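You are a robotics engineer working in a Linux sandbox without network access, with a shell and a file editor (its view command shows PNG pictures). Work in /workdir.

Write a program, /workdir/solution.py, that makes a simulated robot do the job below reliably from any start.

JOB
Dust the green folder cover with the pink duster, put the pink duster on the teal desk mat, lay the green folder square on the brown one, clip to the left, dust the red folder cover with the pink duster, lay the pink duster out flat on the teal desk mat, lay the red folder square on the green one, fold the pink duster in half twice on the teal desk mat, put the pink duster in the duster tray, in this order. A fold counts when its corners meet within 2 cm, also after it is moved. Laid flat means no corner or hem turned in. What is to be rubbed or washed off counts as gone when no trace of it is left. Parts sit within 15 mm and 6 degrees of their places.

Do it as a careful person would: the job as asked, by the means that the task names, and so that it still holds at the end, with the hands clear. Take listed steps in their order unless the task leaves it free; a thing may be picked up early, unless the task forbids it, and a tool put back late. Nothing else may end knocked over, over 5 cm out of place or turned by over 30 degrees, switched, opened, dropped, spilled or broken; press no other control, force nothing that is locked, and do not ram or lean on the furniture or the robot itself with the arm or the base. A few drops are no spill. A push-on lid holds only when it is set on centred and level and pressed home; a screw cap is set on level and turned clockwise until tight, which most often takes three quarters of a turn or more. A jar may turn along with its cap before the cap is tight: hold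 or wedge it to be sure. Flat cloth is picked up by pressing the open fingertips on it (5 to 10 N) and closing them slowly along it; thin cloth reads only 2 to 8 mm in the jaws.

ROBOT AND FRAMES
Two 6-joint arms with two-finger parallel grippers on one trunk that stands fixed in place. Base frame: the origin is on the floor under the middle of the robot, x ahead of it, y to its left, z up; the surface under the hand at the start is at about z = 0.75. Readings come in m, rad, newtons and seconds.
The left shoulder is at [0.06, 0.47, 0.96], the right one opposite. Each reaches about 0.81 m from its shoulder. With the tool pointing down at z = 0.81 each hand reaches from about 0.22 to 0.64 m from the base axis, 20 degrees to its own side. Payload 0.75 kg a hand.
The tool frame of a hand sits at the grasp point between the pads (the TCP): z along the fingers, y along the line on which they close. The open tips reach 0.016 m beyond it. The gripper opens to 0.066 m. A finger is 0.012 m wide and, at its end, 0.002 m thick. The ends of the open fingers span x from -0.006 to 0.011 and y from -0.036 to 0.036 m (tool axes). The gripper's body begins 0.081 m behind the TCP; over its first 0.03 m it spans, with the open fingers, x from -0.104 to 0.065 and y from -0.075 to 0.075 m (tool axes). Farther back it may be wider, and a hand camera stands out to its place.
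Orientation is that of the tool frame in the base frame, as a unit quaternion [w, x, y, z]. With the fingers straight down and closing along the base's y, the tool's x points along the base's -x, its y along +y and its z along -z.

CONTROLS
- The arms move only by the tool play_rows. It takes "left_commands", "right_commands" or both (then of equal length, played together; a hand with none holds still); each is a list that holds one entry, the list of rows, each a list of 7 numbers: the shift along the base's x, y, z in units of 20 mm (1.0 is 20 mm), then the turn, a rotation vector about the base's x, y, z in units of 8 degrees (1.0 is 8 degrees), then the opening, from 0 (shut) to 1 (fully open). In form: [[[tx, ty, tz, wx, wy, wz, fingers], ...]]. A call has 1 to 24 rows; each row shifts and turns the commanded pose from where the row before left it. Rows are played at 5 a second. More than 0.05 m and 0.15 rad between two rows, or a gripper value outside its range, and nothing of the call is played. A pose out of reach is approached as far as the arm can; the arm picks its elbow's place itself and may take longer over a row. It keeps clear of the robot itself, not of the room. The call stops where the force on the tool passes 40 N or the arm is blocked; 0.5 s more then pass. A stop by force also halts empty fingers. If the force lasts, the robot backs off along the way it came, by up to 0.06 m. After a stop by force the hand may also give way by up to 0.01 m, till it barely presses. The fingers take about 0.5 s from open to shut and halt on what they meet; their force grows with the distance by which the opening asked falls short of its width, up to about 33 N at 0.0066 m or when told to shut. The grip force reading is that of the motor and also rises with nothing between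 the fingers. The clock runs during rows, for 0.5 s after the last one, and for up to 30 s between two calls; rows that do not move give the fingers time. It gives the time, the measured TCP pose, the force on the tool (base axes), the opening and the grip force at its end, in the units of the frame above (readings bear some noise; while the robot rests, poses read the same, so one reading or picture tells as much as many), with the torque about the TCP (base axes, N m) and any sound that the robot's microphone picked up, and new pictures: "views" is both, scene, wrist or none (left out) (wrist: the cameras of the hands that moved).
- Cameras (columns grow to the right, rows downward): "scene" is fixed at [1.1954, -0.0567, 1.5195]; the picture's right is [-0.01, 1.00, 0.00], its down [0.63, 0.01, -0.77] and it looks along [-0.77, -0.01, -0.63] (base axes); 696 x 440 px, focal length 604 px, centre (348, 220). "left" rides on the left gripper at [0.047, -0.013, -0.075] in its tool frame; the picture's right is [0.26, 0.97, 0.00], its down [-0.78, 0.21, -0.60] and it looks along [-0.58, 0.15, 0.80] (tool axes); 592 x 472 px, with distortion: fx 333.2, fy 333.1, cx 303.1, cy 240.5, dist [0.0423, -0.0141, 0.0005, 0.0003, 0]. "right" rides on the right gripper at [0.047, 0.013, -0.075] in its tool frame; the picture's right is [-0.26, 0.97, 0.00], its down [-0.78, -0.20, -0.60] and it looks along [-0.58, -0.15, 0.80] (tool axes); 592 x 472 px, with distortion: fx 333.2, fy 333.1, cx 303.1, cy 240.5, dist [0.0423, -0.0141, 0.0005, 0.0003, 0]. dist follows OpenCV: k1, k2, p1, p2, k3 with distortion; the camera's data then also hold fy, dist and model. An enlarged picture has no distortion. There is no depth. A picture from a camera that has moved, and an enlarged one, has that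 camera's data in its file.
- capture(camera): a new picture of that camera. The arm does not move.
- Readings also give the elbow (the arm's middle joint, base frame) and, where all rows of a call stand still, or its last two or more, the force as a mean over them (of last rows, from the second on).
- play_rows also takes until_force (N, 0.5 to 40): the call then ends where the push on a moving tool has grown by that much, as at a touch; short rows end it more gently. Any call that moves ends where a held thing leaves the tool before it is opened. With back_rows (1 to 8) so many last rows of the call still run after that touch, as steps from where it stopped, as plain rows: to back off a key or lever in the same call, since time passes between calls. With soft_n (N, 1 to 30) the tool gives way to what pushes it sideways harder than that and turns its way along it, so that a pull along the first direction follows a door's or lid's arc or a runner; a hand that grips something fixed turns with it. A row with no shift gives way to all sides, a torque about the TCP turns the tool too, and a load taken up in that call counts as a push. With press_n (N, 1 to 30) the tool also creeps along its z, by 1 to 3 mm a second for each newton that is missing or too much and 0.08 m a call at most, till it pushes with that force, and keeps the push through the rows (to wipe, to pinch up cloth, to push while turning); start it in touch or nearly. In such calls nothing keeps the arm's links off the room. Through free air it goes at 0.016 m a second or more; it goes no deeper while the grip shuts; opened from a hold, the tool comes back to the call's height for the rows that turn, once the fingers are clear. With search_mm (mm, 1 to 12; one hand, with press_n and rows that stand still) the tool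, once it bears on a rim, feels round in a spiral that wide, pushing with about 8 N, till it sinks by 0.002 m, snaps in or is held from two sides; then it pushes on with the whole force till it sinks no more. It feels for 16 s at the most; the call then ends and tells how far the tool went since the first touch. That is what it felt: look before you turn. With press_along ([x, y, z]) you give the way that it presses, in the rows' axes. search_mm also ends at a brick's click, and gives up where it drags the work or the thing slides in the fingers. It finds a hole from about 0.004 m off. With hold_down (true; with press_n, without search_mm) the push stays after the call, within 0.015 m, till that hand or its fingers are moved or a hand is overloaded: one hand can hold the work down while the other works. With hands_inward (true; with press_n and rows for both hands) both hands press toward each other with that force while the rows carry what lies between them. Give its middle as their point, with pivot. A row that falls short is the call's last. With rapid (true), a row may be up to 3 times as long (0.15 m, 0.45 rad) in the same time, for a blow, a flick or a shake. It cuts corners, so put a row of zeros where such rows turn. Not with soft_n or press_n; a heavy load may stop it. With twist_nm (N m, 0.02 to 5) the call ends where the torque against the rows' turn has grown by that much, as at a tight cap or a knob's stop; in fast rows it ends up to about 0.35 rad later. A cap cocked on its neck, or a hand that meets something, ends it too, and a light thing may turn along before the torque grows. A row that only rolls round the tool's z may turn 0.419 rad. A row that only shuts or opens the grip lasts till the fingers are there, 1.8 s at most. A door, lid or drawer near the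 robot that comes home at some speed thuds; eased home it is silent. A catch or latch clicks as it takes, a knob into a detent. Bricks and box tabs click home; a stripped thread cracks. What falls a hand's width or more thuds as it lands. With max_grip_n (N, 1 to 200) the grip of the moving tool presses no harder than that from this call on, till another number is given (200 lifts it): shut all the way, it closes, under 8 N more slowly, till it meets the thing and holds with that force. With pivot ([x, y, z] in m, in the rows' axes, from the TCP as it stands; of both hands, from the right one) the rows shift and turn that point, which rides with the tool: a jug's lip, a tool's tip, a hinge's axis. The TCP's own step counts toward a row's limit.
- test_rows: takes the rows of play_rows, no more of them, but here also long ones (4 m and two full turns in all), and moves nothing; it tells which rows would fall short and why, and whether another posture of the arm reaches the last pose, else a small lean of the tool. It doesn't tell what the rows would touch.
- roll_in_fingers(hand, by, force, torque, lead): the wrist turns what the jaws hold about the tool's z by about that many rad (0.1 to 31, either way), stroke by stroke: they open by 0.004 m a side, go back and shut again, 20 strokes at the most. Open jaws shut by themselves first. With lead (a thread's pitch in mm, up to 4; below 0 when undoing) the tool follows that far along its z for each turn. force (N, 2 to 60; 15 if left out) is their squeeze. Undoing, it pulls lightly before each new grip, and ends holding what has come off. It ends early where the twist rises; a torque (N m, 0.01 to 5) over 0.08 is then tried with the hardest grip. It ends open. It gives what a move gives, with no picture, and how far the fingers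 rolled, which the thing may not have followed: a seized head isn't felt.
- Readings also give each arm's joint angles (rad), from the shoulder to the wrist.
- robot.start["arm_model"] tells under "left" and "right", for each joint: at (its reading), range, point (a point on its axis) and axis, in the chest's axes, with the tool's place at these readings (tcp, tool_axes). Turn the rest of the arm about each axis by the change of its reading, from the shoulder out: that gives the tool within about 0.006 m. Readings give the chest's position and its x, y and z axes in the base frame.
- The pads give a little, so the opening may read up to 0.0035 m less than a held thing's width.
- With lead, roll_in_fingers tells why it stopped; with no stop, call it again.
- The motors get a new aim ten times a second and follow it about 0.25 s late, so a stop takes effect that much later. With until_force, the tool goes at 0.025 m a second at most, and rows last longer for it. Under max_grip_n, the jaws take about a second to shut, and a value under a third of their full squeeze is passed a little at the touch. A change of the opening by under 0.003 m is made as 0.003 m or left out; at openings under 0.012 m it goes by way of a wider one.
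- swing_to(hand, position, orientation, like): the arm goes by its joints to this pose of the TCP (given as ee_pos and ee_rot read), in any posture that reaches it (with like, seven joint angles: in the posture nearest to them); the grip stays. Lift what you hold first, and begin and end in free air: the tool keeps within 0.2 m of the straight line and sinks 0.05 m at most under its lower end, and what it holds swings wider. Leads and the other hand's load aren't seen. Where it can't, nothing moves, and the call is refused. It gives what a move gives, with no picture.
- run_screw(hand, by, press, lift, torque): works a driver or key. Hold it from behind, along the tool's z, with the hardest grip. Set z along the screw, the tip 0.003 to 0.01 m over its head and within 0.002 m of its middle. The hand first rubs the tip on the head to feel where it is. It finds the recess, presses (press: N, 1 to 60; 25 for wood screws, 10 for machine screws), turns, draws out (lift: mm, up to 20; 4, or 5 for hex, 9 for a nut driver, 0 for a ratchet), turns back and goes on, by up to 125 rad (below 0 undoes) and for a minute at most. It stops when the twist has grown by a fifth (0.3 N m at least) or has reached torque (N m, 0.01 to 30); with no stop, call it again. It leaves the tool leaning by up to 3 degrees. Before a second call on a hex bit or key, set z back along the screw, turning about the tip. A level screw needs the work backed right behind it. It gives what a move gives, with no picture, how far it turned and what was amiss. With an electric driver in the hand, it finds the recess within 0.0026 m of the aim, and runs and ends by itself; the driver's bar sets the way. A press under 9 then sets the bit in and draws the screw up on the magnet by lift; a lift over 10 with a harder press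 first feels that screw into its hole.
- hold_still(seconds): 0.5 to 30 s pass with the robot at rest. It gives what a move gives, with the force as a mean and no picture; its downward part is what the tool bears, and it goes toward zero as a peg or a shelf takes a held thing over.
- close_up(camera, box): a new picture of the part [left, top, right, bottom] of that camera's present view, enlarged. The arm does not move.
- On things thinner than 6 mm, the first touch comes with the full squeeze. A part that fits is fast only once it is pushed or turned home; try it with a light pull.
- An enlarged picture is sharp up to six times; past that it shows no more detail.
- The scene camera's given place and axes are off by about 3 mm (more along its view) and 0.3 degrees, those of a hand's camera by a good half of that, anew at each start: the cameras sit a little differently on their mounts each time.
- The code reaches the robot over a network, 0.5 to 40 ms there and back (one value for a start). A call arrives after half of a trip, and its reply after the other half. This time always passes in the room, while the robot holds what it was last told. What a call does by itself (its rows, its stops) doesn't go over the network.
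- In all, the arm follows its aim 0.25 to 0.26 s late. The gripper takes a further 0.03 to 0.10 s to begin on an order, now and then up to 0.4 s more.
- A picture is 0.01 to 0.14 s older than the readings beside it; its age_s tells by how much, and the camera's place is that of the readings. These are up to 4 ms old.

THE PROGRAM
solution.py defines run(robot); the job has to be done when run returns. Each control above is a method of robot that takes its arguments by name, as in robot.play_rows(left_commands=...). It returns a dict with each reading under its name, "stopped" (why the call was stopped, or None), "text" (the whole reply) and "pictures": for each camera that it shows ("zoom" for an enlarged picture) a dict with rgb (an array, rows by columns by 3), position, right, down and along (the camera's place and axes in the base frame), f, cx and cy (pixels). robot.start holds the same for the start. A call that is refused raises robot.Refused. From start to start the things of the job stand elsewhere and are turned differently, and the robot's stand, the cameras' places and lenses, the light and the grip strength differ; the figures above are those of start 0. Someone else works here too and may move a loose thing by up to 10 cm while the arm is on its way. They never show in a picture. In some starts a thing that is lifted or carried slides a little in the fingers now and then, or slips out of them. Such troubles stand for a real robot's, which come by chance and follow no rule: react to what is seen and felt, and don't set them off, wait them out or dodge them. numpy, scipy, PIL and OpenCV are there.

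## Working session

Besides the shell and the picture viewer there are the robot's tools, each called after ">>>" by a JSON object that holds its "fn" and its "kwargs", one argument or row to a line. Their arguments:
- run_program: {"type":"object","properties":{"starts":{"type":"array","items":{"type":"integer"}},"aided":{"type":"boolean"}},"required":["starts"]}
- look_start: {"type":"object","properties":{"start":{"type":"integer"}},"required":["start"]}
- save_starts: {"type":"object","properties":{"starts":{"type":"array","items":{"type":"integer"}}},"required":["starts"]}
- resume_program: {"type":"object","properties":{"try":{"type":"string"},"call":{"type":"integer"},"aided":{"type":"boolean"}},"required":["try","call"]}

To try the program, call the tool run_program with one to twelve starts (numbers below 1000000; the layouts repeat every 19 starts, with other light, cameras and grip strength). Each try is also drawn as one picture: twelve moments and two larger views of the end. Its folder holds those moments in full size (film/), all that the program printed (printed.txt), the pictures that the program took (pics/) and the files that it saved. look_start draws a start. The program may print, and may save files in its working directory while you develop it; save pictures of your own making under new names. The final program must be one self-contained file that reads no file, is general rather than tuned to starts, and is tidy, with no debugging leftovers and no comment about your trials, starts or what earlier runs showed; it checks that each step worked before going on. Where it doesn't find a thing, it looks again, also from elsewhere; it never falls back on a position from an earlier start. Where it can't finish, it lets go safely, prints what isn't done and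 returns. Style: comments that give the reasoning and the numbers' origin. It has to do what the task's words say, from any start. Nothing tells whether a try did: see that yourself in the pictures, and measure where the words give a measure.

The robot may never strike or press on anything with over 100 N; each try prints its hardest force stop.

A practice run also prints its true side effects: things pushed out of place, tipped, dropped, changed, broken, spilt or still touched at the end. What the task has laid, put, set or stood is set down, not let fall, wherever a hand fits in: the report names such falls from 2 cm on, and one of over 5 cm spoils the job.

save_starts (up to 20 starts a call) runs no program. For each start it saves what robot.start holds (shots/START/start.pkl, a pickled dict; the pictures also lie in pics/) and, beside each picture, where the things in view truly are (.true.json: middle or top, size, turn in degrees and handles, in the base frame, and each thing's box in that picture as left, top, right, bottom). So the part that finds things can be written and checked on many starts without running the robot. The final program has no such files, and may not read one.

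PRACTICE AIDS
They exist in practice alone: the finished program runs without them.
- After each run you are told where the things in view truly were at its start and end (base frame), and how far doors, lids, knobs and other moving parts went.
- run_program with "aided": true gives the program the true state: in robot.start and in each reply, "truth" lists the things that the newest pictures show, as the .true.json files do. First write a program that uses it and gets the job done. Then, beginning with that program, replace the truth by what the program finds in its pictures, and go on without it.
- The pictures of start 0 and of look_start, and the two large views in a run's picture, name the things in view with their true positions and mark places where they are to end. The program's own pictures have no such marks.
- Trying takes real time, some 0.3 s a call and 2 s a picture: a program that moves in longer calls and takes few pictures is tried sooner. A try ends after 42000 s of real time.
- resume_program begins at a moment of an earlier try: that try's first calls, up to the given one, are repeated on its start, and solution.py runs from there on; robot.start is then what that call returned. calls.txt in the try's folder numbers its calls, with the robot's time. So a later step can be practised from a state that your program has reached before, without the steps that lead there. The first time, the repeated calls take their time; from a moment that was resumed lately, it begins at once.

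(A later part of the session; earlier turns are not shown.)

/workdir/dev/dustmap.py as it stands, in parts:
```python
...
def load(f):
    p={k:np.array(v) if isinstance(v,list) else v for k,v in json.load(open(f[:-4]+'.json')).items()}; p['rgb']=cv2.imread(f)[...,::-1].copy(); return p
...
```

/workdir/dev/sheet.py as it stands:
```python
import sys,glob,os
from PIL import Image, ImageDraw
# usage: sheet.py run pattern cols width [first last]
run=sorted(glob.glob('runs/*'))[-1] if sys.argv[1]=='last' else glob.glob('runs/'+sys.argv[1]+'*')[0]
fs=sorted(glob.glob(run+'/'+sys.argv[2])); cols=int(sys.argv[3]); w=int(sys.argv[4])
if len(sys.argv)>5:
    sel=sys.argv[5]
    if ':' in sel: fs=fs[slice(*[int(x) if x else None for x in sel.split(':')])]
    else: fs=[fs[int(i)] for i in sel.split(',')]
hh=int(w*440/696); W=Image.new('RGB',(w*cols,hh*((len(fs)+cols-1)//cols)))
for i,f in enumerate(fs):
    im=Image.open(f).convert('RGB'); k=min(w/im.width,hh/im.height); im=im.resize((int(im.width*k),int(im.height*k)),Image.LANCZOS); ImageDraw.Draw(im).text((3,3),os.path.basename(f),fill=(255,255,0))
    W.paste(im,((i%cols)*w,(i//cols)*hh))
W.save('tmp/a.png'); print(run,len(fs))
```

>>> {"fn": "run_program", "kwargs": {
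  "starts": [0,2,4,6,10,13],
  "aided": true
}}

```text
start 0: the program ran to its end; ended at 69 s after 45 calls; force stops 0; side effects: duster is still touched; picture: runs/008_start0/film.png
truly, at the start (base frame, m): pink duster middle [0.499, -0.087, 0.759], its own corners [[0.365, 0.058, 0.758], [0.364, -0.234, 0.757], [0.633, -0.233, 0.757], [0.633, 0.045, 0.757]], 99% lying open; green folder cover middle [0.439, 0.236, 0.812], turned to -0.0 degrees (shut 0.0, open 182.0); teal desk mat top [0.499, -0.087, 0.754], turned -90.0 degrees; green folder middle [0.444, 0.249, 0.806], turned -92.0 degrees; red folder cover middle [0.44, 0.264, 0.798], turned to -0.0 degrees (shut 0.0, open 182.0); red folder middle [0.446, 0.277, 0.792], turned -93.0 degrees; teal desk mat middle [0.499, -0.087, 0.752], turned -90.0 degrees
truly, at the end (base frame, m): pink duster middle [0.559, 0.023, 0.771], its own corners [[0.383, 0.066, 0.757], [0.592, 0.024, 0.757], [0.58, -0.068, 0.762], [0.61, 0.09, 0.757]], 35% lying open; green folder cover middle [0.439, 0.238, 0.812], turned to -0.0 degrees (shut 0.0, open 182.0); teal desk mat top [0.499, -0.087, 0.754], turned -90.0 degrees; green folder middle [0.444, 0.252, 0.806], turned -91.0 degrees; red folder cover middle [0.44, 0.266, 0.798], turned to -0.0 degrees (shut 0.0, open 182.0); red folder middle [0.445, 0.279, 0.792], turned -92.0 degrees; teal desk mat middle [0.499, -0.087, 0.752], turned -90.0 degrees; duster tray middle [0.444, 0.264, 0.767], turned -92.0 degrees; index card middle [0.71, 0.32, 0.751], turned -87.0 degrees; rubber stamp middle [0.81, 0.33, 0.789], turned -85.0 degrees; brown folder middle [0.48, -0.425, 0.771], turned -89.0 degrees; grey folder middle [0.48, -0.425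, 0.757], turned -90.0 degrees; brown folder cover middle [0.475, -0.439, 0.777], turned to -0.0 degrees (shut 0.0, open 182.0); grey folder cover middle [0.475, -0.439, 0.763], turned to -0.0 degrees (shut 0.0, open 182.0)
truly, parts that move: green folder cover turns from 0 (shut) to 182 (open) degrees: -0 at the start, -0 to -0 on the way, -0 at the end; red folder cover turns from 0 (shut) to 182 (open) degrees: -0 at the start, -0 to -0 on the way, -0 at the end; brown folder cover turns from 0 (shut) to 182 (open) degrees: -0 at the start, -0 to -0 on the way, -0 at the end; grey folder cover turns from 0 (shut) to 182 (open) degrees: -0 at the start, -0 to -0 on the way, -0 at the end; stationery drawer slides from 0 (shut) to 270 (open) mm: 0 at the start, 0 to 0 on the way, 0 at the end
pinch1

start 2: the program ran to its end; ended at 87 s after 45 calls; force stops 0; side effects: duster is still touched; picture: runs/008_start2/film.png
truly, at the start (base frame, m): pink duster middle [0.48, -0.085, 0.759], its own corners [[0.346, 0.06, 0.758], [0.345, -0.232, 0.757], [0.614, -0.231, 0.757], [0.614, 0.047, 0.757]], 98% lying open; green folder cover middle [0.458, 0.258, 0.812], turned to -0.0 degrees (shut 0.0, open 182.0); teal desk mat top [0.48, -0.085, 0.754], turned -90.0 degrees; green folder middle [0.463, 0.272, 0.806], turned -89.0 degrees; red folder cover middle [0.458, 0.286, 0.798], turned to -0.0 degrees (shut 0.0, open 182.0); red folder middle [0.463, 0.3, 0.792], turned -90.0 degrees; teal desk mat middle [0.48, -0.085, 0.752], turned -90.0 degrees; stationery drawer middle [0.414, 0.0, 0.637], slid to 0.0 (shut 0.0, open 0.27); duster tray middle [0.463, 0.284, 0.767], turned -90.0 degrees
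truly, at the end (base frame, m): pink duster middle [0.484, -0.071, 0.758], its own corners [[0.375, 0.083, 0.757], [0.353, -0.208, 0.761], [0.608, -0.221, 0.757], [0.603, 0.076, 0.759]], 95% lying open; green folder cover middle [0.458, 0.258, 0.812], turned to -0.0 degrees (shut 0.0, open 182.0); teal desk mat top [0.48, -0.085, 0.754], turned -90.0 degrees; green folder middle [0.463, 0.272, 0.806], turned -89.0 degrees; red folder middle [0.463, 0.3, 0.792], turned -90.0 degrees; teal desk mat middle [0.48, -0.085, 0.752], turned -90.0 degrees; brown folder middle [0.48, -0.425, 0.771], turned -89.0 degrees; grey folder middle [0.48, -0.425, 0.757], turned -90.0 degrees; duster tray middle [0.463, 0.284, 0.767], turned -90.0 degrees; brown folder cover middle [0.475, -0.439, 0.777], turned to -0.0 degrees (shut 0.0, open 182.0); index card middle [0.71, 0.32, 0.751], turned -87.0 degrees; rubber stamp middle [0.81, 0.33, 0.789], turned -85.0 degrees
truly, parts that move: green folder cover turns from 0 (shut) to 182 (open) degrees: -0 at the start, -0 to -0 on the way, -0 at the end; red folder cover turns from 0 (shut) to 182 (open) degrees: -0 at the start, -0 to -0 on the way, -0 at the end; stationery drawer slides from 0 (shut) to 270 (open) mm: 0 at the start, 0 to 0 on the way, 0 at the end; brown folder cover turns from 0 (shut) to 182 (open) degrees: -0 at the start, -0 to -0 on the way, -0 at the end
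pinch1

start 4: the program ran to its end; ended at 61 s after 33 calls; force stops 0; side effects: duster is still touched; picture: runs/008_start4/film.png
truly, at the start (base frame, m): pink duster middle [0.43, -0.185, 0.759], its own corners [[0.296, -0.04, 0.758], [0.295, -0.332, 0.757], [0.564, -0.331, 0.757], [0.564, -0.053, 0.757]], 98% lying open; green folder cover middle [0.381, 0.138, 0.812], turned to -0.0 degrees (shut 0.0, open 182.0); teal desk mat top [0.43, -0.185, 0.754], turned -90.0 degrees; green folder middle [0.386, 0.151, 0.806], turned -92.0 degrees; red folder cover middle [0.382, 0.166, 0.798], turned to -0.0 degrees (shut 0.0, open 182.0); red folder middle [0.387, 0.179, 0.792], turned -93.0 degrees; teal desk mat middle [0.43, -0.185, 0.752], turned -90.0 degrees; duster tray middle [0.387, 0.164, 0.767], turned -93.0 degrees
truly, at the end (base frame, m): pink duster middle [0.452, -0.195, 0.758], its own corners [[0.347, -0.036, 0.757], [0.315, -0.324, 0.757], [0.549, -0.353, 0.757], [0.593, -0.059, 0.758]], 93% lying open; green folder cover middle [0.381, 0.141, 0.812], turned to -0.0 degrees (shut 0.0, open 182.0); teal desk mat top [0.43, -0.185, 0.754], turned -90.0 degrees; green folder middle [0.386, 0.155, 0.806], turned -91.0 degrees; red folder cover middle [0.382, 0.166, 0.798], turned to -0.0 degrees (shut 0.0, open 182.0); red folder middle [0.388, 0.179, 0.792], turned -93.0 degrees; teal desk mat middle [0.43, -0.185, 0.752], turned -90.0 degrees; brown folder middle [0.43, -0.525, 0.771], turned -89.0 degrees; grey folder middle [0.43, -0.525, 0.757], turned -90.0 degrees; brown folder cover middle [0.425, -0.539, 0.777], turned to -0.0 degrees (shut 0.0, open 182.0); grey folder cover middle [0.425, -0.539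, 0.763], turned to -0.0 degrees (shut 0.0, open 182.0); duster tray middle [0.387, 0.164, 0.767], turned -93.0 degrees; index card middle [0.66, 0.22, 0.751], turned -87.0 degrees; rubber stamp middle [0.76, 0.23, 0.789], turned -85.0 degrees
truly, parts that move: green folder cover turns from 0 (shut) to 182 (open) degrees: -0 at the start, -0 to -0 on the way, -0 at the end; red folder cover turns from 0 (shut) to 182 (open) degrees: -0 at the start, -0 to -0 on the way, -0 at the end; brown folder cover turns from 0 (shut) to 182 (open) degrees: -0 at the start, -0 to -0 on the way, -0 at the end; grey folder cover turns from 0 (shut) to 182 (open) degrees: -0 at the start, -0 to -0 on the way, -0 at the end
pinch1

start 6: the program ran to its end; ended at 144 s after 92 calls; force stops 0; side effects: none; picture: runs/008_start6/film.png
truly, at the start (base frame, m): pink duster middle [0.458, -0.195, 0.759], its own corners [[0.322, -0.052, 0.758], [0.326, -0.343, 0.757], [0.595, -0.338, 0.757], [0.59, -0.06, 0.757]], 99% lying open; green folder cover middle [0.406, 0.157, 0.812], turned to -0.0 degrees (shut 0.0, open 182.0); teal desk mat top [0.458, -0.195, 0.754], turned -89.0 degrees; green folder middle [0.411, 0.171, 0.806], turned -91.0 degrees; red folder cover middle [0.407, 0.185, 0.798], turned to -0.0 degrees (shut 0.0, open 182.0); red folder middle [0.413, 0.199, 0.792], turned -92.0 degrees; duster tray middle [0.412, 0.183, 0.767], turned -92.0 degrees; teal desk mat middle [0.458, -0.195, 0.752], turned -89.0 degrees
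truly, at the end (base frame, m): pink duster middle [0.417, 0.178, 0.826], its own corners [[0.443, 0.088, 0.816], [0.444, 0.084, 0.824], [0.474, 0.1, 0.819], [0.493, 0.129, 0.819]], 29% lying open; green folder cover middle [0.406, 0.157, 0.812], turned to -0.0 degrees (shut 0.0, open 182.0); teal desk mat top [0.458, -0.195, 0.754], turned -89.0 degrees; green folder middle [0.411, 0.171, 0.806], turned -91.0 degrees; red folder cover middle [0.407, 0.185, 0.798], turned to -0.0 degrees (shut 0.0, open 182.0); red folder middle [0.413, 0.199, 0.792], turned -92.0 degrees; brown folder middle [0.43, -0.525, 0.771], turned -89.0 degrees; brown folder cover middle [0.425, -0.539, 0.777], turned to -0.0 degrees (shut 0.0, open 182.0); grey folder middle [0.43, -0.525, 0.757], turned -90.0 degrees; grey folder cover middle [0.425, -0.539, 0.763], turned to -0.0 degrees (shut 0.0, open 182.0); teal desk mat middle [0.458, -0.195, 0.752], turned -89.0 degrees
truly, parts that move: green folder cover turns from 0 (shut) to 182 (open) degrees: -0 at the start, -0 to -0 on the way, -0 at the end; red folder cover turns from 0 (shut) to 182 (open) degrees: -0 at the start, -0 to -0 on the way, -0 at the end; brown folder cover turns from 0 (shut) to 182 (open) degrees: -0 at the start, -0 to -0 on the way, -0 at the end; grey folder cover turns from 0 (shut) to 182 (open) degrees: -0 at the start, -0 to -0 on the way, -0 at the end
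[60, 67]

start 10: the program ran to its end; ended at 56 s after 33 calls; force stops 0; side effects: duster is still touched; picture: runs/008_start10/film.png
truly, at the start (base frame, m): pink duster middle [0.444, -0.244, 0.759], its own corners [[0.304, -0.105, 0.758], [0.316, -0.396, 0.757], [0.585, -0.383, 0.757], [0.572, -0.105, 0.757]], 99% lying open; green folder cover middle [0.381, 0.088, 0.812], turned to -0.0 degrees (shut 0.0, open 182.0); teal desk mat top [0.444, -0.243, 0.754], turned -88.0 degrees; green folder middle [0.385, 0.102, 0.806], turned -89.0 degrees; red folder cover middle [0.381, 0.116, 0.798], turned to -0.0 degrees (shut 0.0, open 182.0); red folder middle [0.385, 0.13, 0.792], turned -90.0 degrees; duster tray middle [0.385, 0.114, 0.767], turned -90.0 degrees; teal desk mat middle [0.444, -0.243, 0.752], turned -88.0 degrees; index card middle [0.66, 0.17, 0.751], turned -87.0 degrees
truly, at the end (base frame, m): pink duster middle [0.443, -0.241, 0.759], its own corners [[0.319, -0.089, 0.757], [0.355, -0.375, 0.757], [0.533, -0.397, 0.757], [0.577, -0.102, 0.758]], 89% lying open; green folder cover middle [0.377, 0.098, 0.812], turned to -0.0 degrees (shut 0.0, open 182.0); teal desk mat top [0.444, -0.243, 0.754], turned -88.0 degrees; green folder middle [0.382, 0.112, 0.806], turned -90.0 degrees; red folder cover middle [0.38, 0.119, 0.798], turned to -0.0 degrees (shut 0.0, open 182.0); red folder middle [0.384, 0.132, 0.792], turned -91.0 degrees; teal desk mat middle [0.444, -0.243, 0.752], turned -88.0 degrees; brown folder middle [0.43, -0.575, 0.771], turned -89.0 degrees; grey folder middle [0.43, -0.575, 0.757], turned -90.0 degrees; brown folder cover middle [0.425, -0.589, 0.777], turned to -0.0 degrees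 (shut 0.0, open 182.0); duster tray middle [0.384, 0.117, 0.767], turned -91.0 degrees; index card middle [0.66, 0.17, 0.751], turned -87.0 degrees; rubber stamp middle [0.76, 0.18, 0.789], turned -85.0 degrees
truly, parts that move: green folder cover turns from 0 (shut) to 182 (open) degrees: -0 at the start, -0 to -0 on the way, -0 at the end; red folder cover turns from 0 (shut) to 182 (open) degrees: -0 at the start, -0 to -0 on the way, -0 at the end; brown folder cover turns from 0 (shut) to 182 (open) degrees: -0 at the start, -0 to -0 on the way, -0 at the end; stationery drawer slides from 0 (shut) to 270 (open) mm: 0 at the start, 0 to 0 on the way, 0 at the end
pinch1

start 13: the program ran to its end; ended at 69 s after 45 calls; force stops 0; side effects: none; picture: runs/008_start13/film.png
truly, at the start (base frame, m): pink duster middle [0.555, -0.09, 0.759], its own corners [[0.417, 0.052, 0.758], [0.425, -0.24, 0.757], [0.694, -0.231, 0.757], [0.685, 0.047, 0.757]], 98% lying open; green folder cover middle [0.494, 0.242, 0.812], turned to -0.0 degrees (shut 0.0, open 182.0); teal desk mat top [0.556, -0.089, 0.754], turned -88.0 degrees; green folder middle [0.499, 0.256, 0.806], turned -90.0 degrees; red folder cover middle [0.494, 0.27, 0.798], turned to -0.0 degrees (shut 0.0, open 182.0); red folder middle [0.499, 0.284, 0.792], turned -91.0 degrees; teal desk mat middle [0.556, -0.089, 0.752], turned -88.0 degrees; duster tray middle [0.499, 0.268, 0.767], turned -91.0 degrees; stationery drawer middle [0.464, 0.0, 0.637], slid to 0.0 (shut 0.0, open 0.27)
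truly, at the end (base frame, m): pink duster middle [0.628, 0.01, 0.765], its own corners [[0.447, 0.07, 0.758], [0.633, 0.018, 0.757], [0.634, -0.126, 0.765], [0.679, 0.135, 0.753]], 45% lying open; green folder cover middle [0.494, 0.242, 0.812], turned to -0.0 degrees (shut 0.0, open 182.0); teal desk mat top [0.556, -0.089, 0.754], turned -88.0 degrees; green folder middle [0.499, 0.256, 0.806], turned -90.0 degrees; red folder cover middle [0.494, 0.27, 0.798], turned to -0.0 degrees (shut 0.0, open 182.0); red folder middle [0.499, 0.284, 0.792], turned -91.0 degrees; teal desk mat middle [0.556, -0.089, 0.752], turned -88.0 degrees; duster tray middle [0.499, 0.268, 0.767], turned -91.0 degrees; index card middle [0.76, 0.32, 0.751], turned -87.0 degrees; brown folder middle [0.53, -0.426, 0.771], turned -89.0 degrees; grey folder middle [0.53, -0.426, 0.757], turned -90.0 degrees; rubber stamp middle [0.86, 0.33, 0.789], turned -85.0 degrees; brown folder cover middle [0.525, -0.439, 0.777], turned to -0.0 degrees (shut 0.0, open 182.0)
truly, parts that move: green folder cover turns from 0 (shut) to 182 (open) degrees: -0 at the start, -0 to -0 on the way, -0 at the end; red folder cover turns from 0 (shut) to 182 (open) degrees: -0 at the start, -0 to -0 on the way, -0 at the end; stationery drawer slides from 0 (shut) to 270 (open) mm: 0 at the start, 0 to 0 on the way, 0 at the end; brown folder cover turns from 0 (shut) to 182 (open) degrees: -0 at the start, -0 to -0 on the way, -0 at the end
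pinch1
```

```bash
cd /workdir; for s in 0 2 4 6 10 13; do echo "-- $s"; grep -E '^##|^pinch' runs/008_start$s/trace.txt | grep -v -E '## look|hang|lift' | awk '/^pinch/{k=$1; if(first=="")first=k; if(k!=first)next} {print}' | cut -c1-112 | sed 's/^pinch:[0-9]* //; s/^## //' | head -34; done
```

```text
-- 0
t=13.9 l [396 42 757] e=[3 2 -1] ln=1 F=[-4 7 9] w=0.7 g=2 
t=13.9 r [393 -216 757] e=[1 0 -1] ln=1 F=[0 -1 9] w=0.0 g=26 
widths [0.4, 0.0]
t=22.7 l [403 42 758] e=[8 1 0] ln=1 F=[-3 5 9] w=4.0 g=33 
t=22.7 r [392 -217 757] e=[0 1 -1] ln=2 F=[-2 -2 11] w=0.0 g=19 
widths [4.0, 0.0]
t=29.9 r [392 -216 758] e=[0 1 0] ln=2 F=[-2 -1 12] w=8.8 g=28 
widths [7.5]
laid0 [[393 77 757] [591 24 757] [579 -68 762] [620 84 757]] 0.33 0.819
flat [[382 66 757] [591 24 757] [579 -68 762] [620 84 757]] 0.34 0.82
t=54.6 l [518 77 757] e=[-9 -13 -1] ln=4 F=[-18 24 9] w=2.4 g=33 
t=54.6 r [574 -23 788] e=[-15 -13 1] ln=32 F=[6 1 14] w=0.0 g=25 
widths [2.2, 0.0]
t=58.9 r [568 -33 794] e=[0 0 0] ln=29 F=[-13 -15 6] w=40.0 g=0 right hand out of reach approached as 
widths [0.0]
t=66.2 r [587 -9 794] e=[13 0 36] ln=33 F=[7 2 15] w=0.0 g=23 
widths [0.0]
-- 2
t=14.4 l [370 41 756] e=[1 -1 -2] ln=1 F=[-3 6 8] w=1.7 g=2 
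t=14.4 r [370 -215 757] e=[1 -1 -1] ln=1 F=[0 -2 9] w=7.3 g=25 
widths [1.1, 6.4]
t=26.0 l [370 38 756] e=[2 0 -2] ln=1 F=[-4 7 10] w=3.4 g=3 
widths [0.0]
t=33.9 l [371 38 756] e=[3 -2 -2] ln=1 F=[-1 2 10] w=7.6 g=21 
widths [6.2]
laid0 [[375 72 756] [357 -209 757] [609 -221 757] [612 75 758]] 0.97 0.773
flat [[354 76 757] [351 -209 757] [609 -221 757] [612 75 758]] 0.98 0.772
t=61.1 l [487 54 757] e=[5 -4 -1] ln=2 F=[-7 8 8] w=6.7 g=21 
t=61.1 r [479 -196 757] e=[-1 1 -1] ln=2 F=[-3 -2 8] w=2.5 g=3 
widths [5.9, 0.0]
t=72.4 r [482 -195 757] e=[2 1 -1] ln=1 F=[-3 -3 10] w=4.2 g=4 
widths [0.0]
t=83.9 r [484 -196 757] e=[3 0 -1] ln=1 F=[-2 -1 12] w=5.0 g=3 
widths [0.0]
-- 4
t=10.4 l [329 -61 760] e=[5 -3 2] ln=2 F=[-2 5 8] w=4.8 g=31 
t=10.4 r [324 -313 758] e=[1 1 0] ln=1 F=[1 -1 9] w=4.5 g=31 
widths [3.5, 3.5]
laid0 [[328 -41 755] [319 -320 757] [548 -353 757] [595 -59 758]] 0.93 0.771
flat [[339 -39 757] [314 -323 757] [548 -353 757] [595 -59 758]] 0.94 0.771
t=38.3 l [467 -76 760] e=[2 -9 2] ln=36 F=[-11 12 9] w=0.0 g=24 
t=38.3 r [436 -320 758] e=[3 0 0] ln=1 F=[-3 -2 10] w=6.4 g=3 
widths [0.0, 0.0]
t=45.8 l [465 -80 759] e=[0 0 0] ln=37 F=[-10 10 8] w=8.0 g=0 stopped in row 7 (right hand): the held 
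t=45.8 r [434 -320 758] e=[0 0 0] ln=0 F=[-7 -4 12] w=10.9 g=0 stopped in row 7 (right hand): the held
widths [0.0, 0.0]
t=58.7 l [469 -76 759] e=[5 -9 1] ln=36 F=[-1 3 11] w=8.0 g=20 
t=58.7 r [438 -320 757] e=[4 0 -1] ln=2 F=[-1 -2 14] w=0.0 g=22 
widths [7.7, 0.0]
-- 6
t=14.5 l [351 -72 759] e=[3 -3 1] ln=7 F=[-6 12 8] w=3.4 g=32 
t=14.5 r [353 -324 758] e=[2 1 0] ln=1 F=[1 -1 9] w=4.7 g=4 
widths [3.4, 0.0]
t=23.0 r [352 -325 757] e=[0 2 -1] ln=1 F=[-1 -1 11] w=0.0 g=25 
widths [0.0]
t=30.6 r [351 -327 757] e=[0 1 -1] ln=1 F=[-2 0 13] w=8.3 g=27 
widths [7.0]
laid0 [[358 -47 767] [343 -322 757] [595 -329 757] [595 -32 758]] 0.96 0.781
flat [[332 -42 757] [335 -325 757] [594 -330 757] [597 -34 758]] 0.99 0.768
t=59.0 l [465 -66 763] e=[0 -10 5] ln=28 F=[-9 10 9] w=0.0 g=10 
t=59.0 r [466 -309 758] e=[2 0 0] ln=1 F=[-4 -2 9] w=5.8 g=6 
widths [0.0, 5.2]
t=70.9 l [472 -66 765] e=[2 -8 7] ln=32 F=[-9 10 11] w=7.4 g=6 
widths [7.2]
laid1 [[433 -23 760] [453 -319 757] [466 -330 762] [477 -37 757]] 0.49 0.789
fold1 [[433 -23 759] [453 -319 757] [464 -331 762] [478 -37 757]] 0.52 0.788
gaps1 [-45, 14, 2] [-11, 12, -5]
t=91.5 r [396 -173 762] e=[-1 5 -2] ln=1 F=[-1 1 7] w=4.0 g=32 
widths [4.0]
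t=99.4 r [396 -168 762] e=[0 6 -2] ln=1 F=[-1 0 9] w=4.3 g=32 
widths [4.1]
t=106.4 r [394 -169 762] e=[0 0 0] ln=0 F=[-2 0 9] w=16.7 g=4 stopped in row 6 (right hand): the held 
widths [7.4]
pinch2 [[434 -28 758] [451 -309 760] [460 -298 764] [473 -54 757]] 0.45 0.798
laid2 [[448 -222 757] [457 -228 764] [479 -213 764] [486 -176 760]] 0.27 0.803
fold2 [[448 -222 757] [457 -228 764] [479 -213 762] [486 -176 759]] 0.3 0.791
gaps2 [[-19, -12, -3], [-10, -18, 4], [12, -3, 2], [19, 34, -1]] 60
t=131.1 l [408 -88 766] e=[2 -6 1] ln=20 F=[-6 8 6] w=12.1 g=30 
widths [11.3]
pinch3 [[442 -218 757] [450 -221 765] [474 -207 765] [487 -174 760]] 0.26 0.796
laid3 [[443 89 816] [443 85 824] [474 100 820] [492 130 821]] 0.25 0.862
end [[443 88 816] [444 84 824] [474 100 819] [493 129 819]] 0.29 0.846
gaps3 [[-21, -12, -3], [-20, -16, 5], [10, 0, 0], [29, 29, 0]] 67
-- 10
t=13.6 l [335 -128 762] e=[3 -7 4] ln=19 F=[-7 16 8] w=5.0 g=8 
t=13.6 r [345 -376 757] e=[2 1 -1] ln=1 F=[0 -2 9] w=7.9 g=27 
widths [4.7, 6.8]
laid0 [[338 -91 757] [355 -373 755] [565 -389 757] [574 -89 758]] 0.9 0.773
flat [[318 -88 757] [353 -375 757] [565 -388 757] [574 -89 758]] 0.94 0.773
t=36.2 l [449 -113 774] e=[2 -7 16] ln=38 F=[2 -2 11] w=0.0 g=21 
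t=36.2 r [461 -364 757] e=[2 -1 -1] ln=1 F=[-1 1 8] w=7.9 g=20 
widths [0.0, 6.5]
t=41.4 l [447 -116 771] e=[0 0 0] ln=41 F=[-5 5 8] w=34.9 g=0 left hand out of reach approached as far
widths [0.0]
t=52.7 l [451 -119 769] e=[4 -7 11] ln=42 F=[-7 10 13] w=3.6 g=3 
widths [0.0]
-- 13
t=11.2 l [445 35 759] e=[2 1 1] ln=1 F=[-7 9 8] w=8.0 g=18 
t=11.2 r [450 -221 757] e=[0 0 -1] ln=2 F=[-1 -2 9] w=0.0 g=18 
widths [7.2, 0.0]
t=22.9 r [451 -222 757] e=[2 3 -1] ln=2 F=[1 2 10] w=1.7 g=3 
widths [0.8]
t=30.4 r [452 -224 757] e=[4 0 -1] ln=1 F=[1 0 12] w=9.9 g=22 
widths [8.7]
laid0 [[452 72 780] [633 18 757] [634 -128 765] [677 135 753]] 0.44 0.795
flat [[442 74 758] [633 18 757] [634 -128 765] [678 135 753]] 0.45 0.795
t=54.4 l [569 89 760] e=[0 0 0] ln=14 F=[-17 12 4] w=35.0 g=1 right hand out of reach approached as fa
t=54.4 r [629 -39 767] e=[0 0 0] ln=50 F=[-13 -7 6] w=34.6 g=0 right hand out of reach approached as f
widths [0.0, 0.0]
t=60.6 l [569 85 763] e=[0 0 0] ln=16 F=[-11 7 3] w=35.0 g=0 right hand out of reach approached as far
t=60.6 r [626 -36 770] e=[0 0 0] ln=50 F=[-4 -1 5] w=35.0 g=0 right hand out of reach approached as fa
widths [0.0, 0.0]
t=67.0 l [570 87 761] e=[0 0 0] ln=16 F=[-15 10 5] w=35.2 g=0 right hand out of reach approached as fa
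t=67.0 r [629 -39 773] e=[0 0 0] ln=51 F=[4 2 2] w=35.0 g=0 right hand out of reach approached as far 
widths [0.0, 0.0]
```

```bash
cd /workdir
python - <<'EOF'
import cv2,glob,numpy as np
ims=[]
for s,side,sel in [(2,'right',slice(0,8)),(0,'right',slice(0,6)),(6,'right',slice(8,14))]:
    fs=sorted(glob.glob(f'runs/008_start{s}/pics/*{side}.png'))[1:]
    for f in fs[sel]:
        im=cv2.imread(f)[60:400,130:470].copy(); im=np.clip((im/255.)**.7*255,0,255).astype('u1'); cv2.putText(im,f'{s} '+f.split('/')[-1][:-4],(3,15),0,.5,(0,255,255)); ims.append(im)
while len(ims)%5: ims.append(np.zeros_like(ims[0]))
cv2.imwrite('tmp/a.png',np.vstack([np.hstack(ims[i:i+5]) for i in range(0,len(ims),5)]))
EOF
python - <<'EOF'
import pickle
L=pickle.load(open('/workdir/runs/008_start2/log.pkl','rb'))
for s,a,r,rep,o in L:
    if 'press_n' in o: print(rep['text'][:900]); break
EOF
```

```text
time_s: 14.4
left_ee_pos: [0.3703, 0.0414, 0.7722]
left_ee_rot: [0.001, 0.705, 0.709, -0.008]
left_force: [-3.8, 5.3, 7.7]
left_mean force: [-3.31, 5.61, 8.27]
left_torque: [-0.04, -0.11, 0.06]
left_gripper_width: 0.0017
left_grasp_force: 1.9
left_joint angles: [0.939, 0.846, 0.0, 1.218, 0.016, 1.075, -0.635]
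left_elbow: [0.2159, 0.2571, 1.1139]
right_ee_pos: [0.3699, -0.2148, 0.7733]
right_ee_rot: [-0.003, -0.705, 0.709, 0.012]
right_force: [-0.5, -2.0, 8.2]
right_mean force: [-0.07, -1.82, 8.76]
right_torque: [0.03, -0.08, 0.04]
right_gripper_width: 0.0073
right_grasp_force: 25.2
right_joint angles: [0.679, 0.511, 0.0, 1.88, 0.031, 0.759, -0.909]
right_elbow: [0.215, -0.345, 1.192]
left joints allow a turn about the tool's z of: [2.269, -3.665]
right joints allow a turn about the tool's z of: [3.84, -2.094]
chest position: [-0.0003, -0.0001, 0.96]
chest axes: [[1.0, 0.0, 0.0002], [0.0,
```

View /workdir/tmp/a.png

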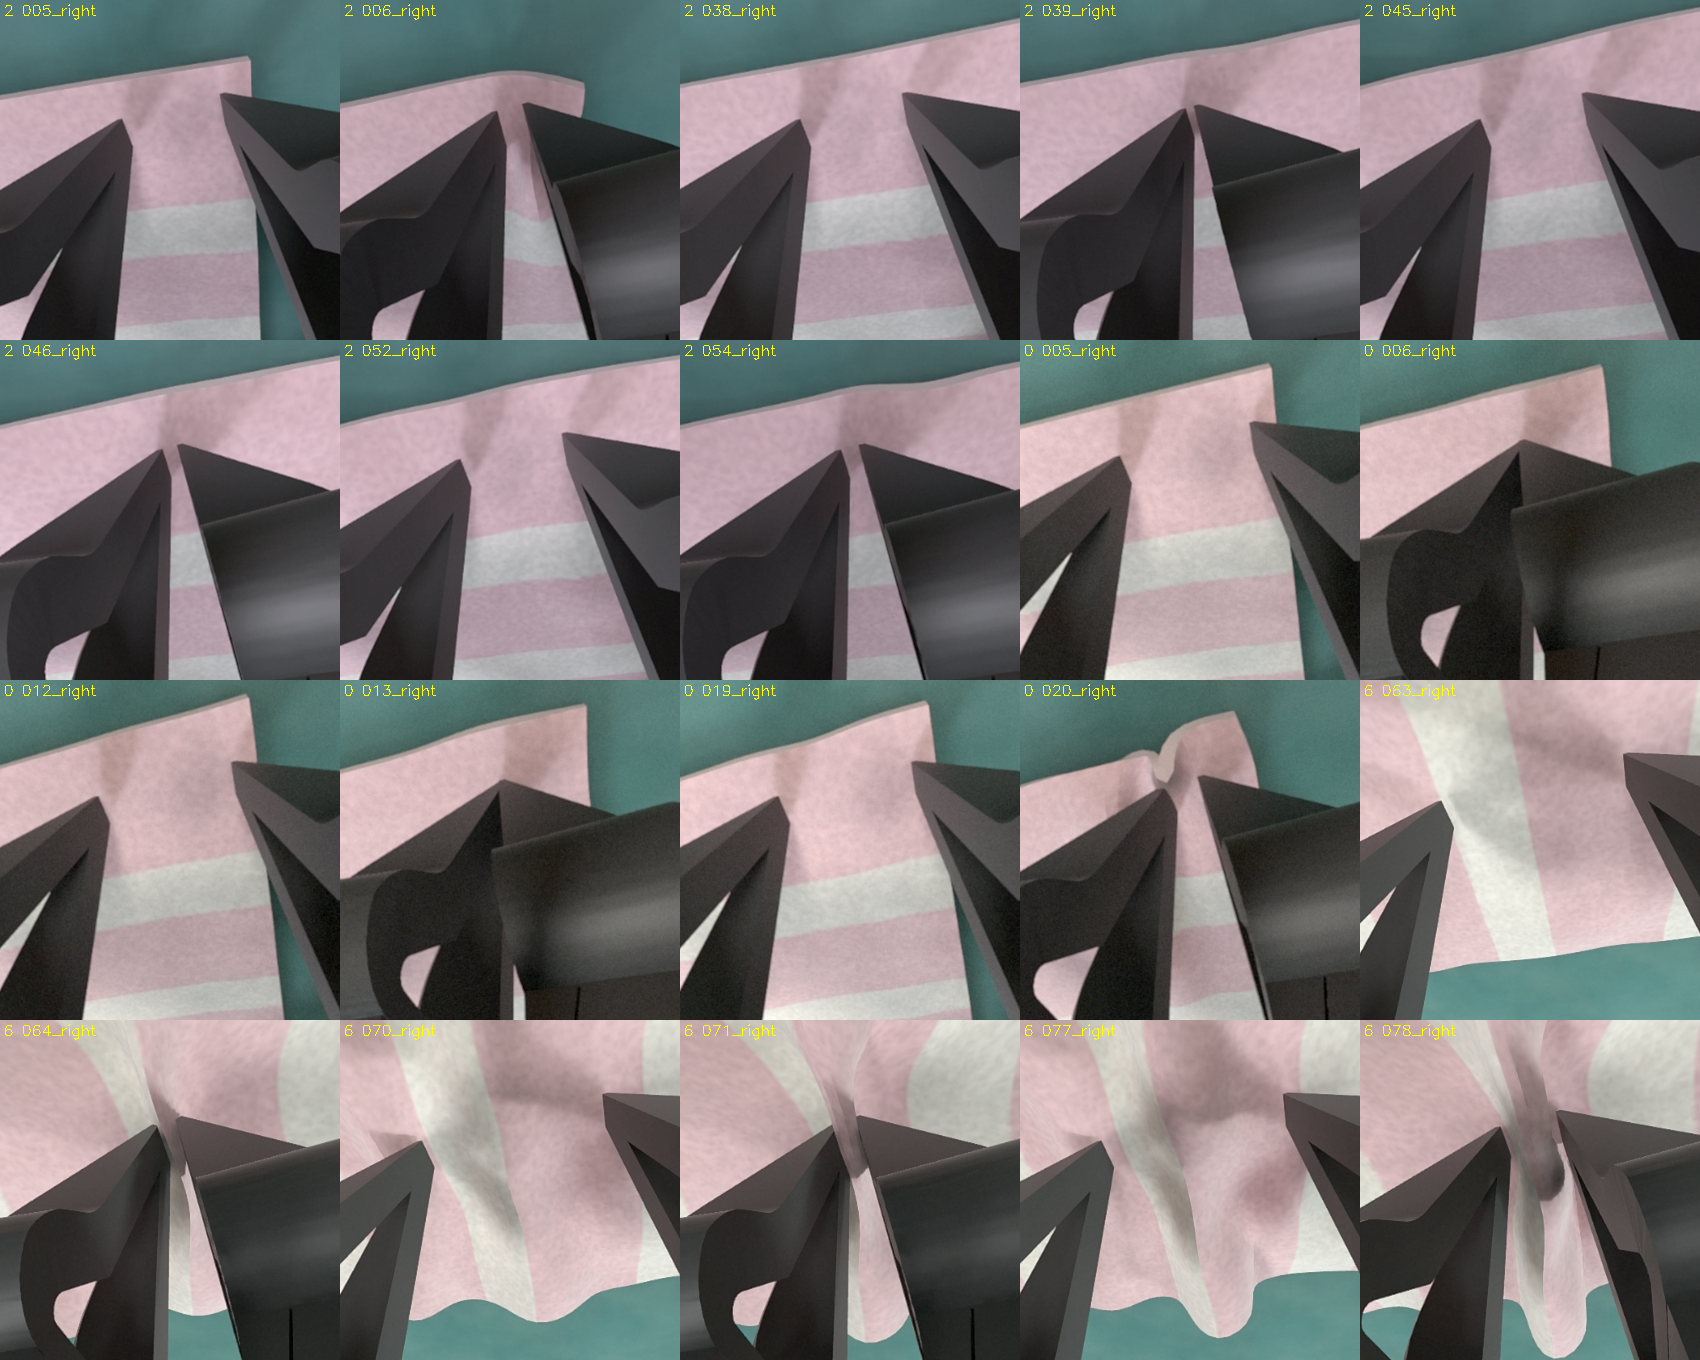

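```bash
cd /workdir; ls runs/008_start6/pics/*zoom.png | wc -l; python dev/sheet.py 008_start6 'pics/*zoom.png' 4 440 5,8,9,10,11,15,16,17,18,19,21,22,23,24,25
```

```text
26
runs/008_start6 15
```

View /workdir/tmp/a.png

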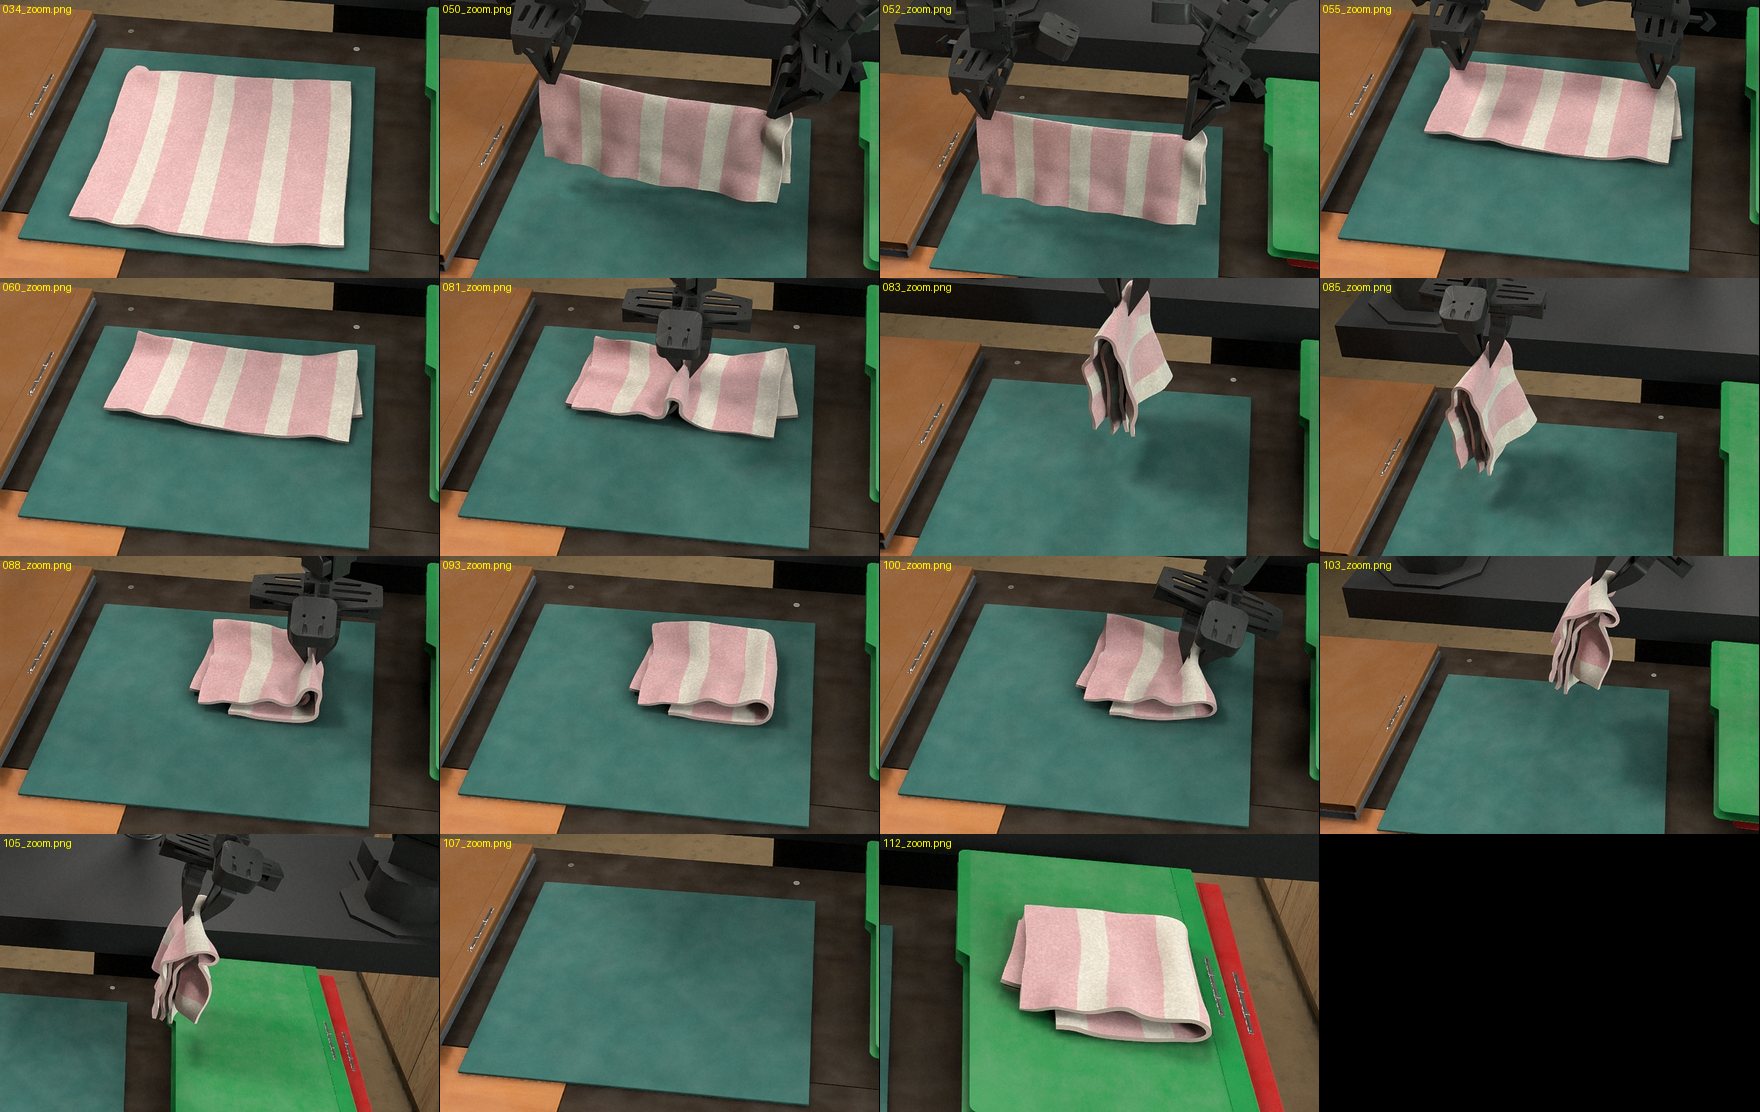

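```bash
cd /workdir
grep -E '^##' runs/008_start6/trace.txt | sed -n '9,30p' | cut -c4-120; python - <<'EOF'
import pickle,numpy as np
np.set_printoptions(precision=2,suppress=True)
L=pickle.load(open('/workdir/runs/008_start6/log.pkl','rb'))
print(L[5][3].keys())
for s,a,r,rep,o in L[4:12]: print(s,o,rep[s+'_torque'],rep[s+'_force'])
EOF
```

```text
flat [[332 -42 757] [335 -325 757] [594 -330 757] [597 -34 758]] 0.99 0.768
look [[332 -42 757] [335 -325 757] [594 -330 757] [597 -34 758]] 0.99 0.768
widths [0.0, 5.2]
look [[340 -41 757] [354 -336 757] [579 -334 757] [600 -38 759]] 0.94 0.774
widths [7.2]
lift1 [[465 -34 795] [448 -329 797] [459 -336 798] [474 -48 770]] 0.12 0.929
hang1 [[522 -30 808] [513 -326 794] [527 -332 796] [534 -42 781]] 0.13 0.927
laid1 [[433 -23 760] [453 -319 757] [466 -330 762] [477 -37 757]] 0.49 0.789
fold1 [[433 -23 759] [453 -319 757] [464 -331 762] [478 -37 757]] 0.52 0.788
gaps1 [-45, 14, 2] [-11, 12, -5]
look [[433 -23 759] [453 -319 757] [464 -331 762] [478 -37 757]] 0.52 0.788
widths [4.0]
look [[433 -23 759] [453 -319 759] [462 -318 763] [476 -38 757]] 0.49 0.789
widths [4.1]
look [[433 -23 758] [453 -319 759] [461 -312 764] [472 -49 757]] 0.48 0.788
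widths [7.4]
pinch2 [[434 -28 758] [451 -309 760] [460 -298 764] [473 -54 757]] 0.45 0.798
lift2 [[438 -162 801] [445 -181 802] [465 -197 825] [475 -149 828]] 0.11 0.972
hang2 [[454 -264 791] [460 -282 791] [481 -299 815] [491 -256 817]] 0.12 0.961
laid2 [[448 -222 757] [457 -228 764] [479 -213 764] [486 -176 760]] 0.27 0.803
fold2 [[448 -222 757] [457 -228 764] [479 -213 762] [486 -176 759]] 0.3 0.791
gaps2 [[-19, -12, -3], [-10, -18, 4], [12, -3, 2], [19, 34, -1]] 60
dict_keys(['stopped', 'text', 'time_s', 'left_ee_pos', 'left_ee_rot', 'left_force', 'left_torque', 'left_gripper_width', 'left_grasp_force', 'left_joint angles', 'left_elbow', 'right_ee_pos', 'right_ee_rot', 'right_force', 'right_torque', 'right_gripper_width', 'right_grasp_force', 'right_joint angles', 'right_elbow', "left joints allow a turn about the tool's z of", "right joints allow a turn about the tool's z of", 'chest position', 'chest axes', 'truth'])
left {'views': 'wrist'} [-0.04, -0.06, 0.06] [-10.9, 19.1, 2.0]
right {'views': 'wrist'} [-0.08, 0.12, -0.01] [1.4, 1.1, 3.5]
left {'press_n': 6, 'views': 'wrist'} [0.05, -0.02, -0.11] [-6.2, 14.2, 9.8]
right {'press_n': 6, 'views': 'wrist'} [0.0, -0.02, 0.02] [0.3, -1.8, 8.3]
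left {} [-0.1, -0.08, -0.05] [-8.5, 14.2, 1.0]
right {} [-0.1, 0.08, -0.04] [2.7, 2.0, -0.6]
right {} [0.01, -0.09, 0.02] [-0.5, 0.3, -4.3]
right {} [0.04, 0.07, 0.03] [1.0, -1.1, 2.6]
```

```bash
cd /workdir; ls -l --time-style=full-iso runs/008_start6/ runs/007_start0/ | cut -c30-100; ls -l --time-style=full-iso runs/008_start6/pics | sed -n '2p;40p;100p;$p' | cut -c30-100; ls -ld --time-style=full-iso runs/008* runs/007_start0 | cut -c30-100; cat runs/008_start6/pics/005_right.json | head -c 900
```

```text
991 1970-01-01 00:00:00.000000000 +0000 calls.txt
096 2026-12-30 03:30:03.542051266 +0000 film
539 1970-01-01 00:00:00.000000000 +0000 film.png
969 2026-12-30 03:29:07.154819948 +0000 log.pkl
096 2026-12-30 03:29:08.905632254 +0000 pics
  7 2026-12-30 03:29:08.918049270 +0000 printed.txt
947 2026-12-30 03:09:21.658078079 +0000 solution.py
788 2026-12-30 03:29:08.918049270 +0000 trace.txt



835 1970-01-01 00:00:00.000000000 +0000 calls.txt
096 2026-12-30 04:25:38.786173167 +0000 film
366 1970-01-01 00:00:00.000000000 +0000 film.png
506 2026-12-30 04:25:17.183744209 +0000 log.pkl
096 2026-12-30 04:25:18.335986760 +0000 pics
  9 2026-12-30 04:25:18.349359159 +0000 printed.txt
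490 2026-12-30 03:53:18.028607559 +0000 solution.py
290 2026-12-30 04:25:18.349359159 +0000 trace.txt
76 1970-01-01 00:00:00.000000000 +0000 000_left.json
77 1970-01-01 00:00:00.000000000 +0000 037_right.json
98 1970-01-01 00:00:00.000000000 +0000 107_zoom.json
45 1970-01-01 00:00:00.000000000 +0000 112_zoom.png
 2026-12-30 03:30:03.570051267 +0000 runs/007_start0
 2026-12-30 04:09:32.246137840 +0000 runs/008_start0
 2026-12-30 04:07:40.882133770 +0000 runs/008_start10
 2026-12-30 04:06:54.314132068 +0000 runs/008_start13
 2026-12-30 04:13:50.234147270 +0000 runs/008_start2
 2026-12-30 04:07:10.366132655 +0000 runs/008_start4
 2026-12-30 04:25:38.802173167 +0000 runs/008_start6
{"position": [0.3413, -0.373, 0.8525], "right": [-0.9682, 0.2492, 0.0244], "down": [0.2132, 0.7691, 0.6025], "along": [0.1314, 0.5885, -0.7977], "f": 333.2, "cx": 303.1, "cy": 240.5, "fy": 333.1, "dist": [0.0423, -0.0141, 0.0005, 0.0003, 0], "model": "radial", "age_s": 0.026}
```

```bash
cd /workdir; python - <<'EOF'
import cv2,numpy as np,glob
ims=[]
for side in('left','right'):
    st=np.array([cv2.imread(f'shots/{s}/pics/000_{side}.png') for s in range(19)]).astype('f4')
    ims.append(np.clip(st.std(0).mean(-1)*5,0,255)[...,None].repeat(3,-1).astype('u1'))
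ims.append(cv2.imread('shots/0/pics/000_right.png'))
for f in ['runs/007_start0/pics/002_right.png','runs/007_start0/pics/020_left.png','runs/008_start6/pics/005_right.png']: ims.append(cv2.imread(f))
for im in ims[:2]:
    for x in range(0,592,50): cv2.line(im,(x,0),(x,472),(0,120,120),1)
    for y in range(0,472,50): cv2.line(im,(0,y),(592,y),(0,120,120),1)
cv2.imwrite('tmp/a.png',np.vstack([np.hstack(ims[:3]),np.hstack(ims[3:])]))
EOF
```

```text
(no output)
```

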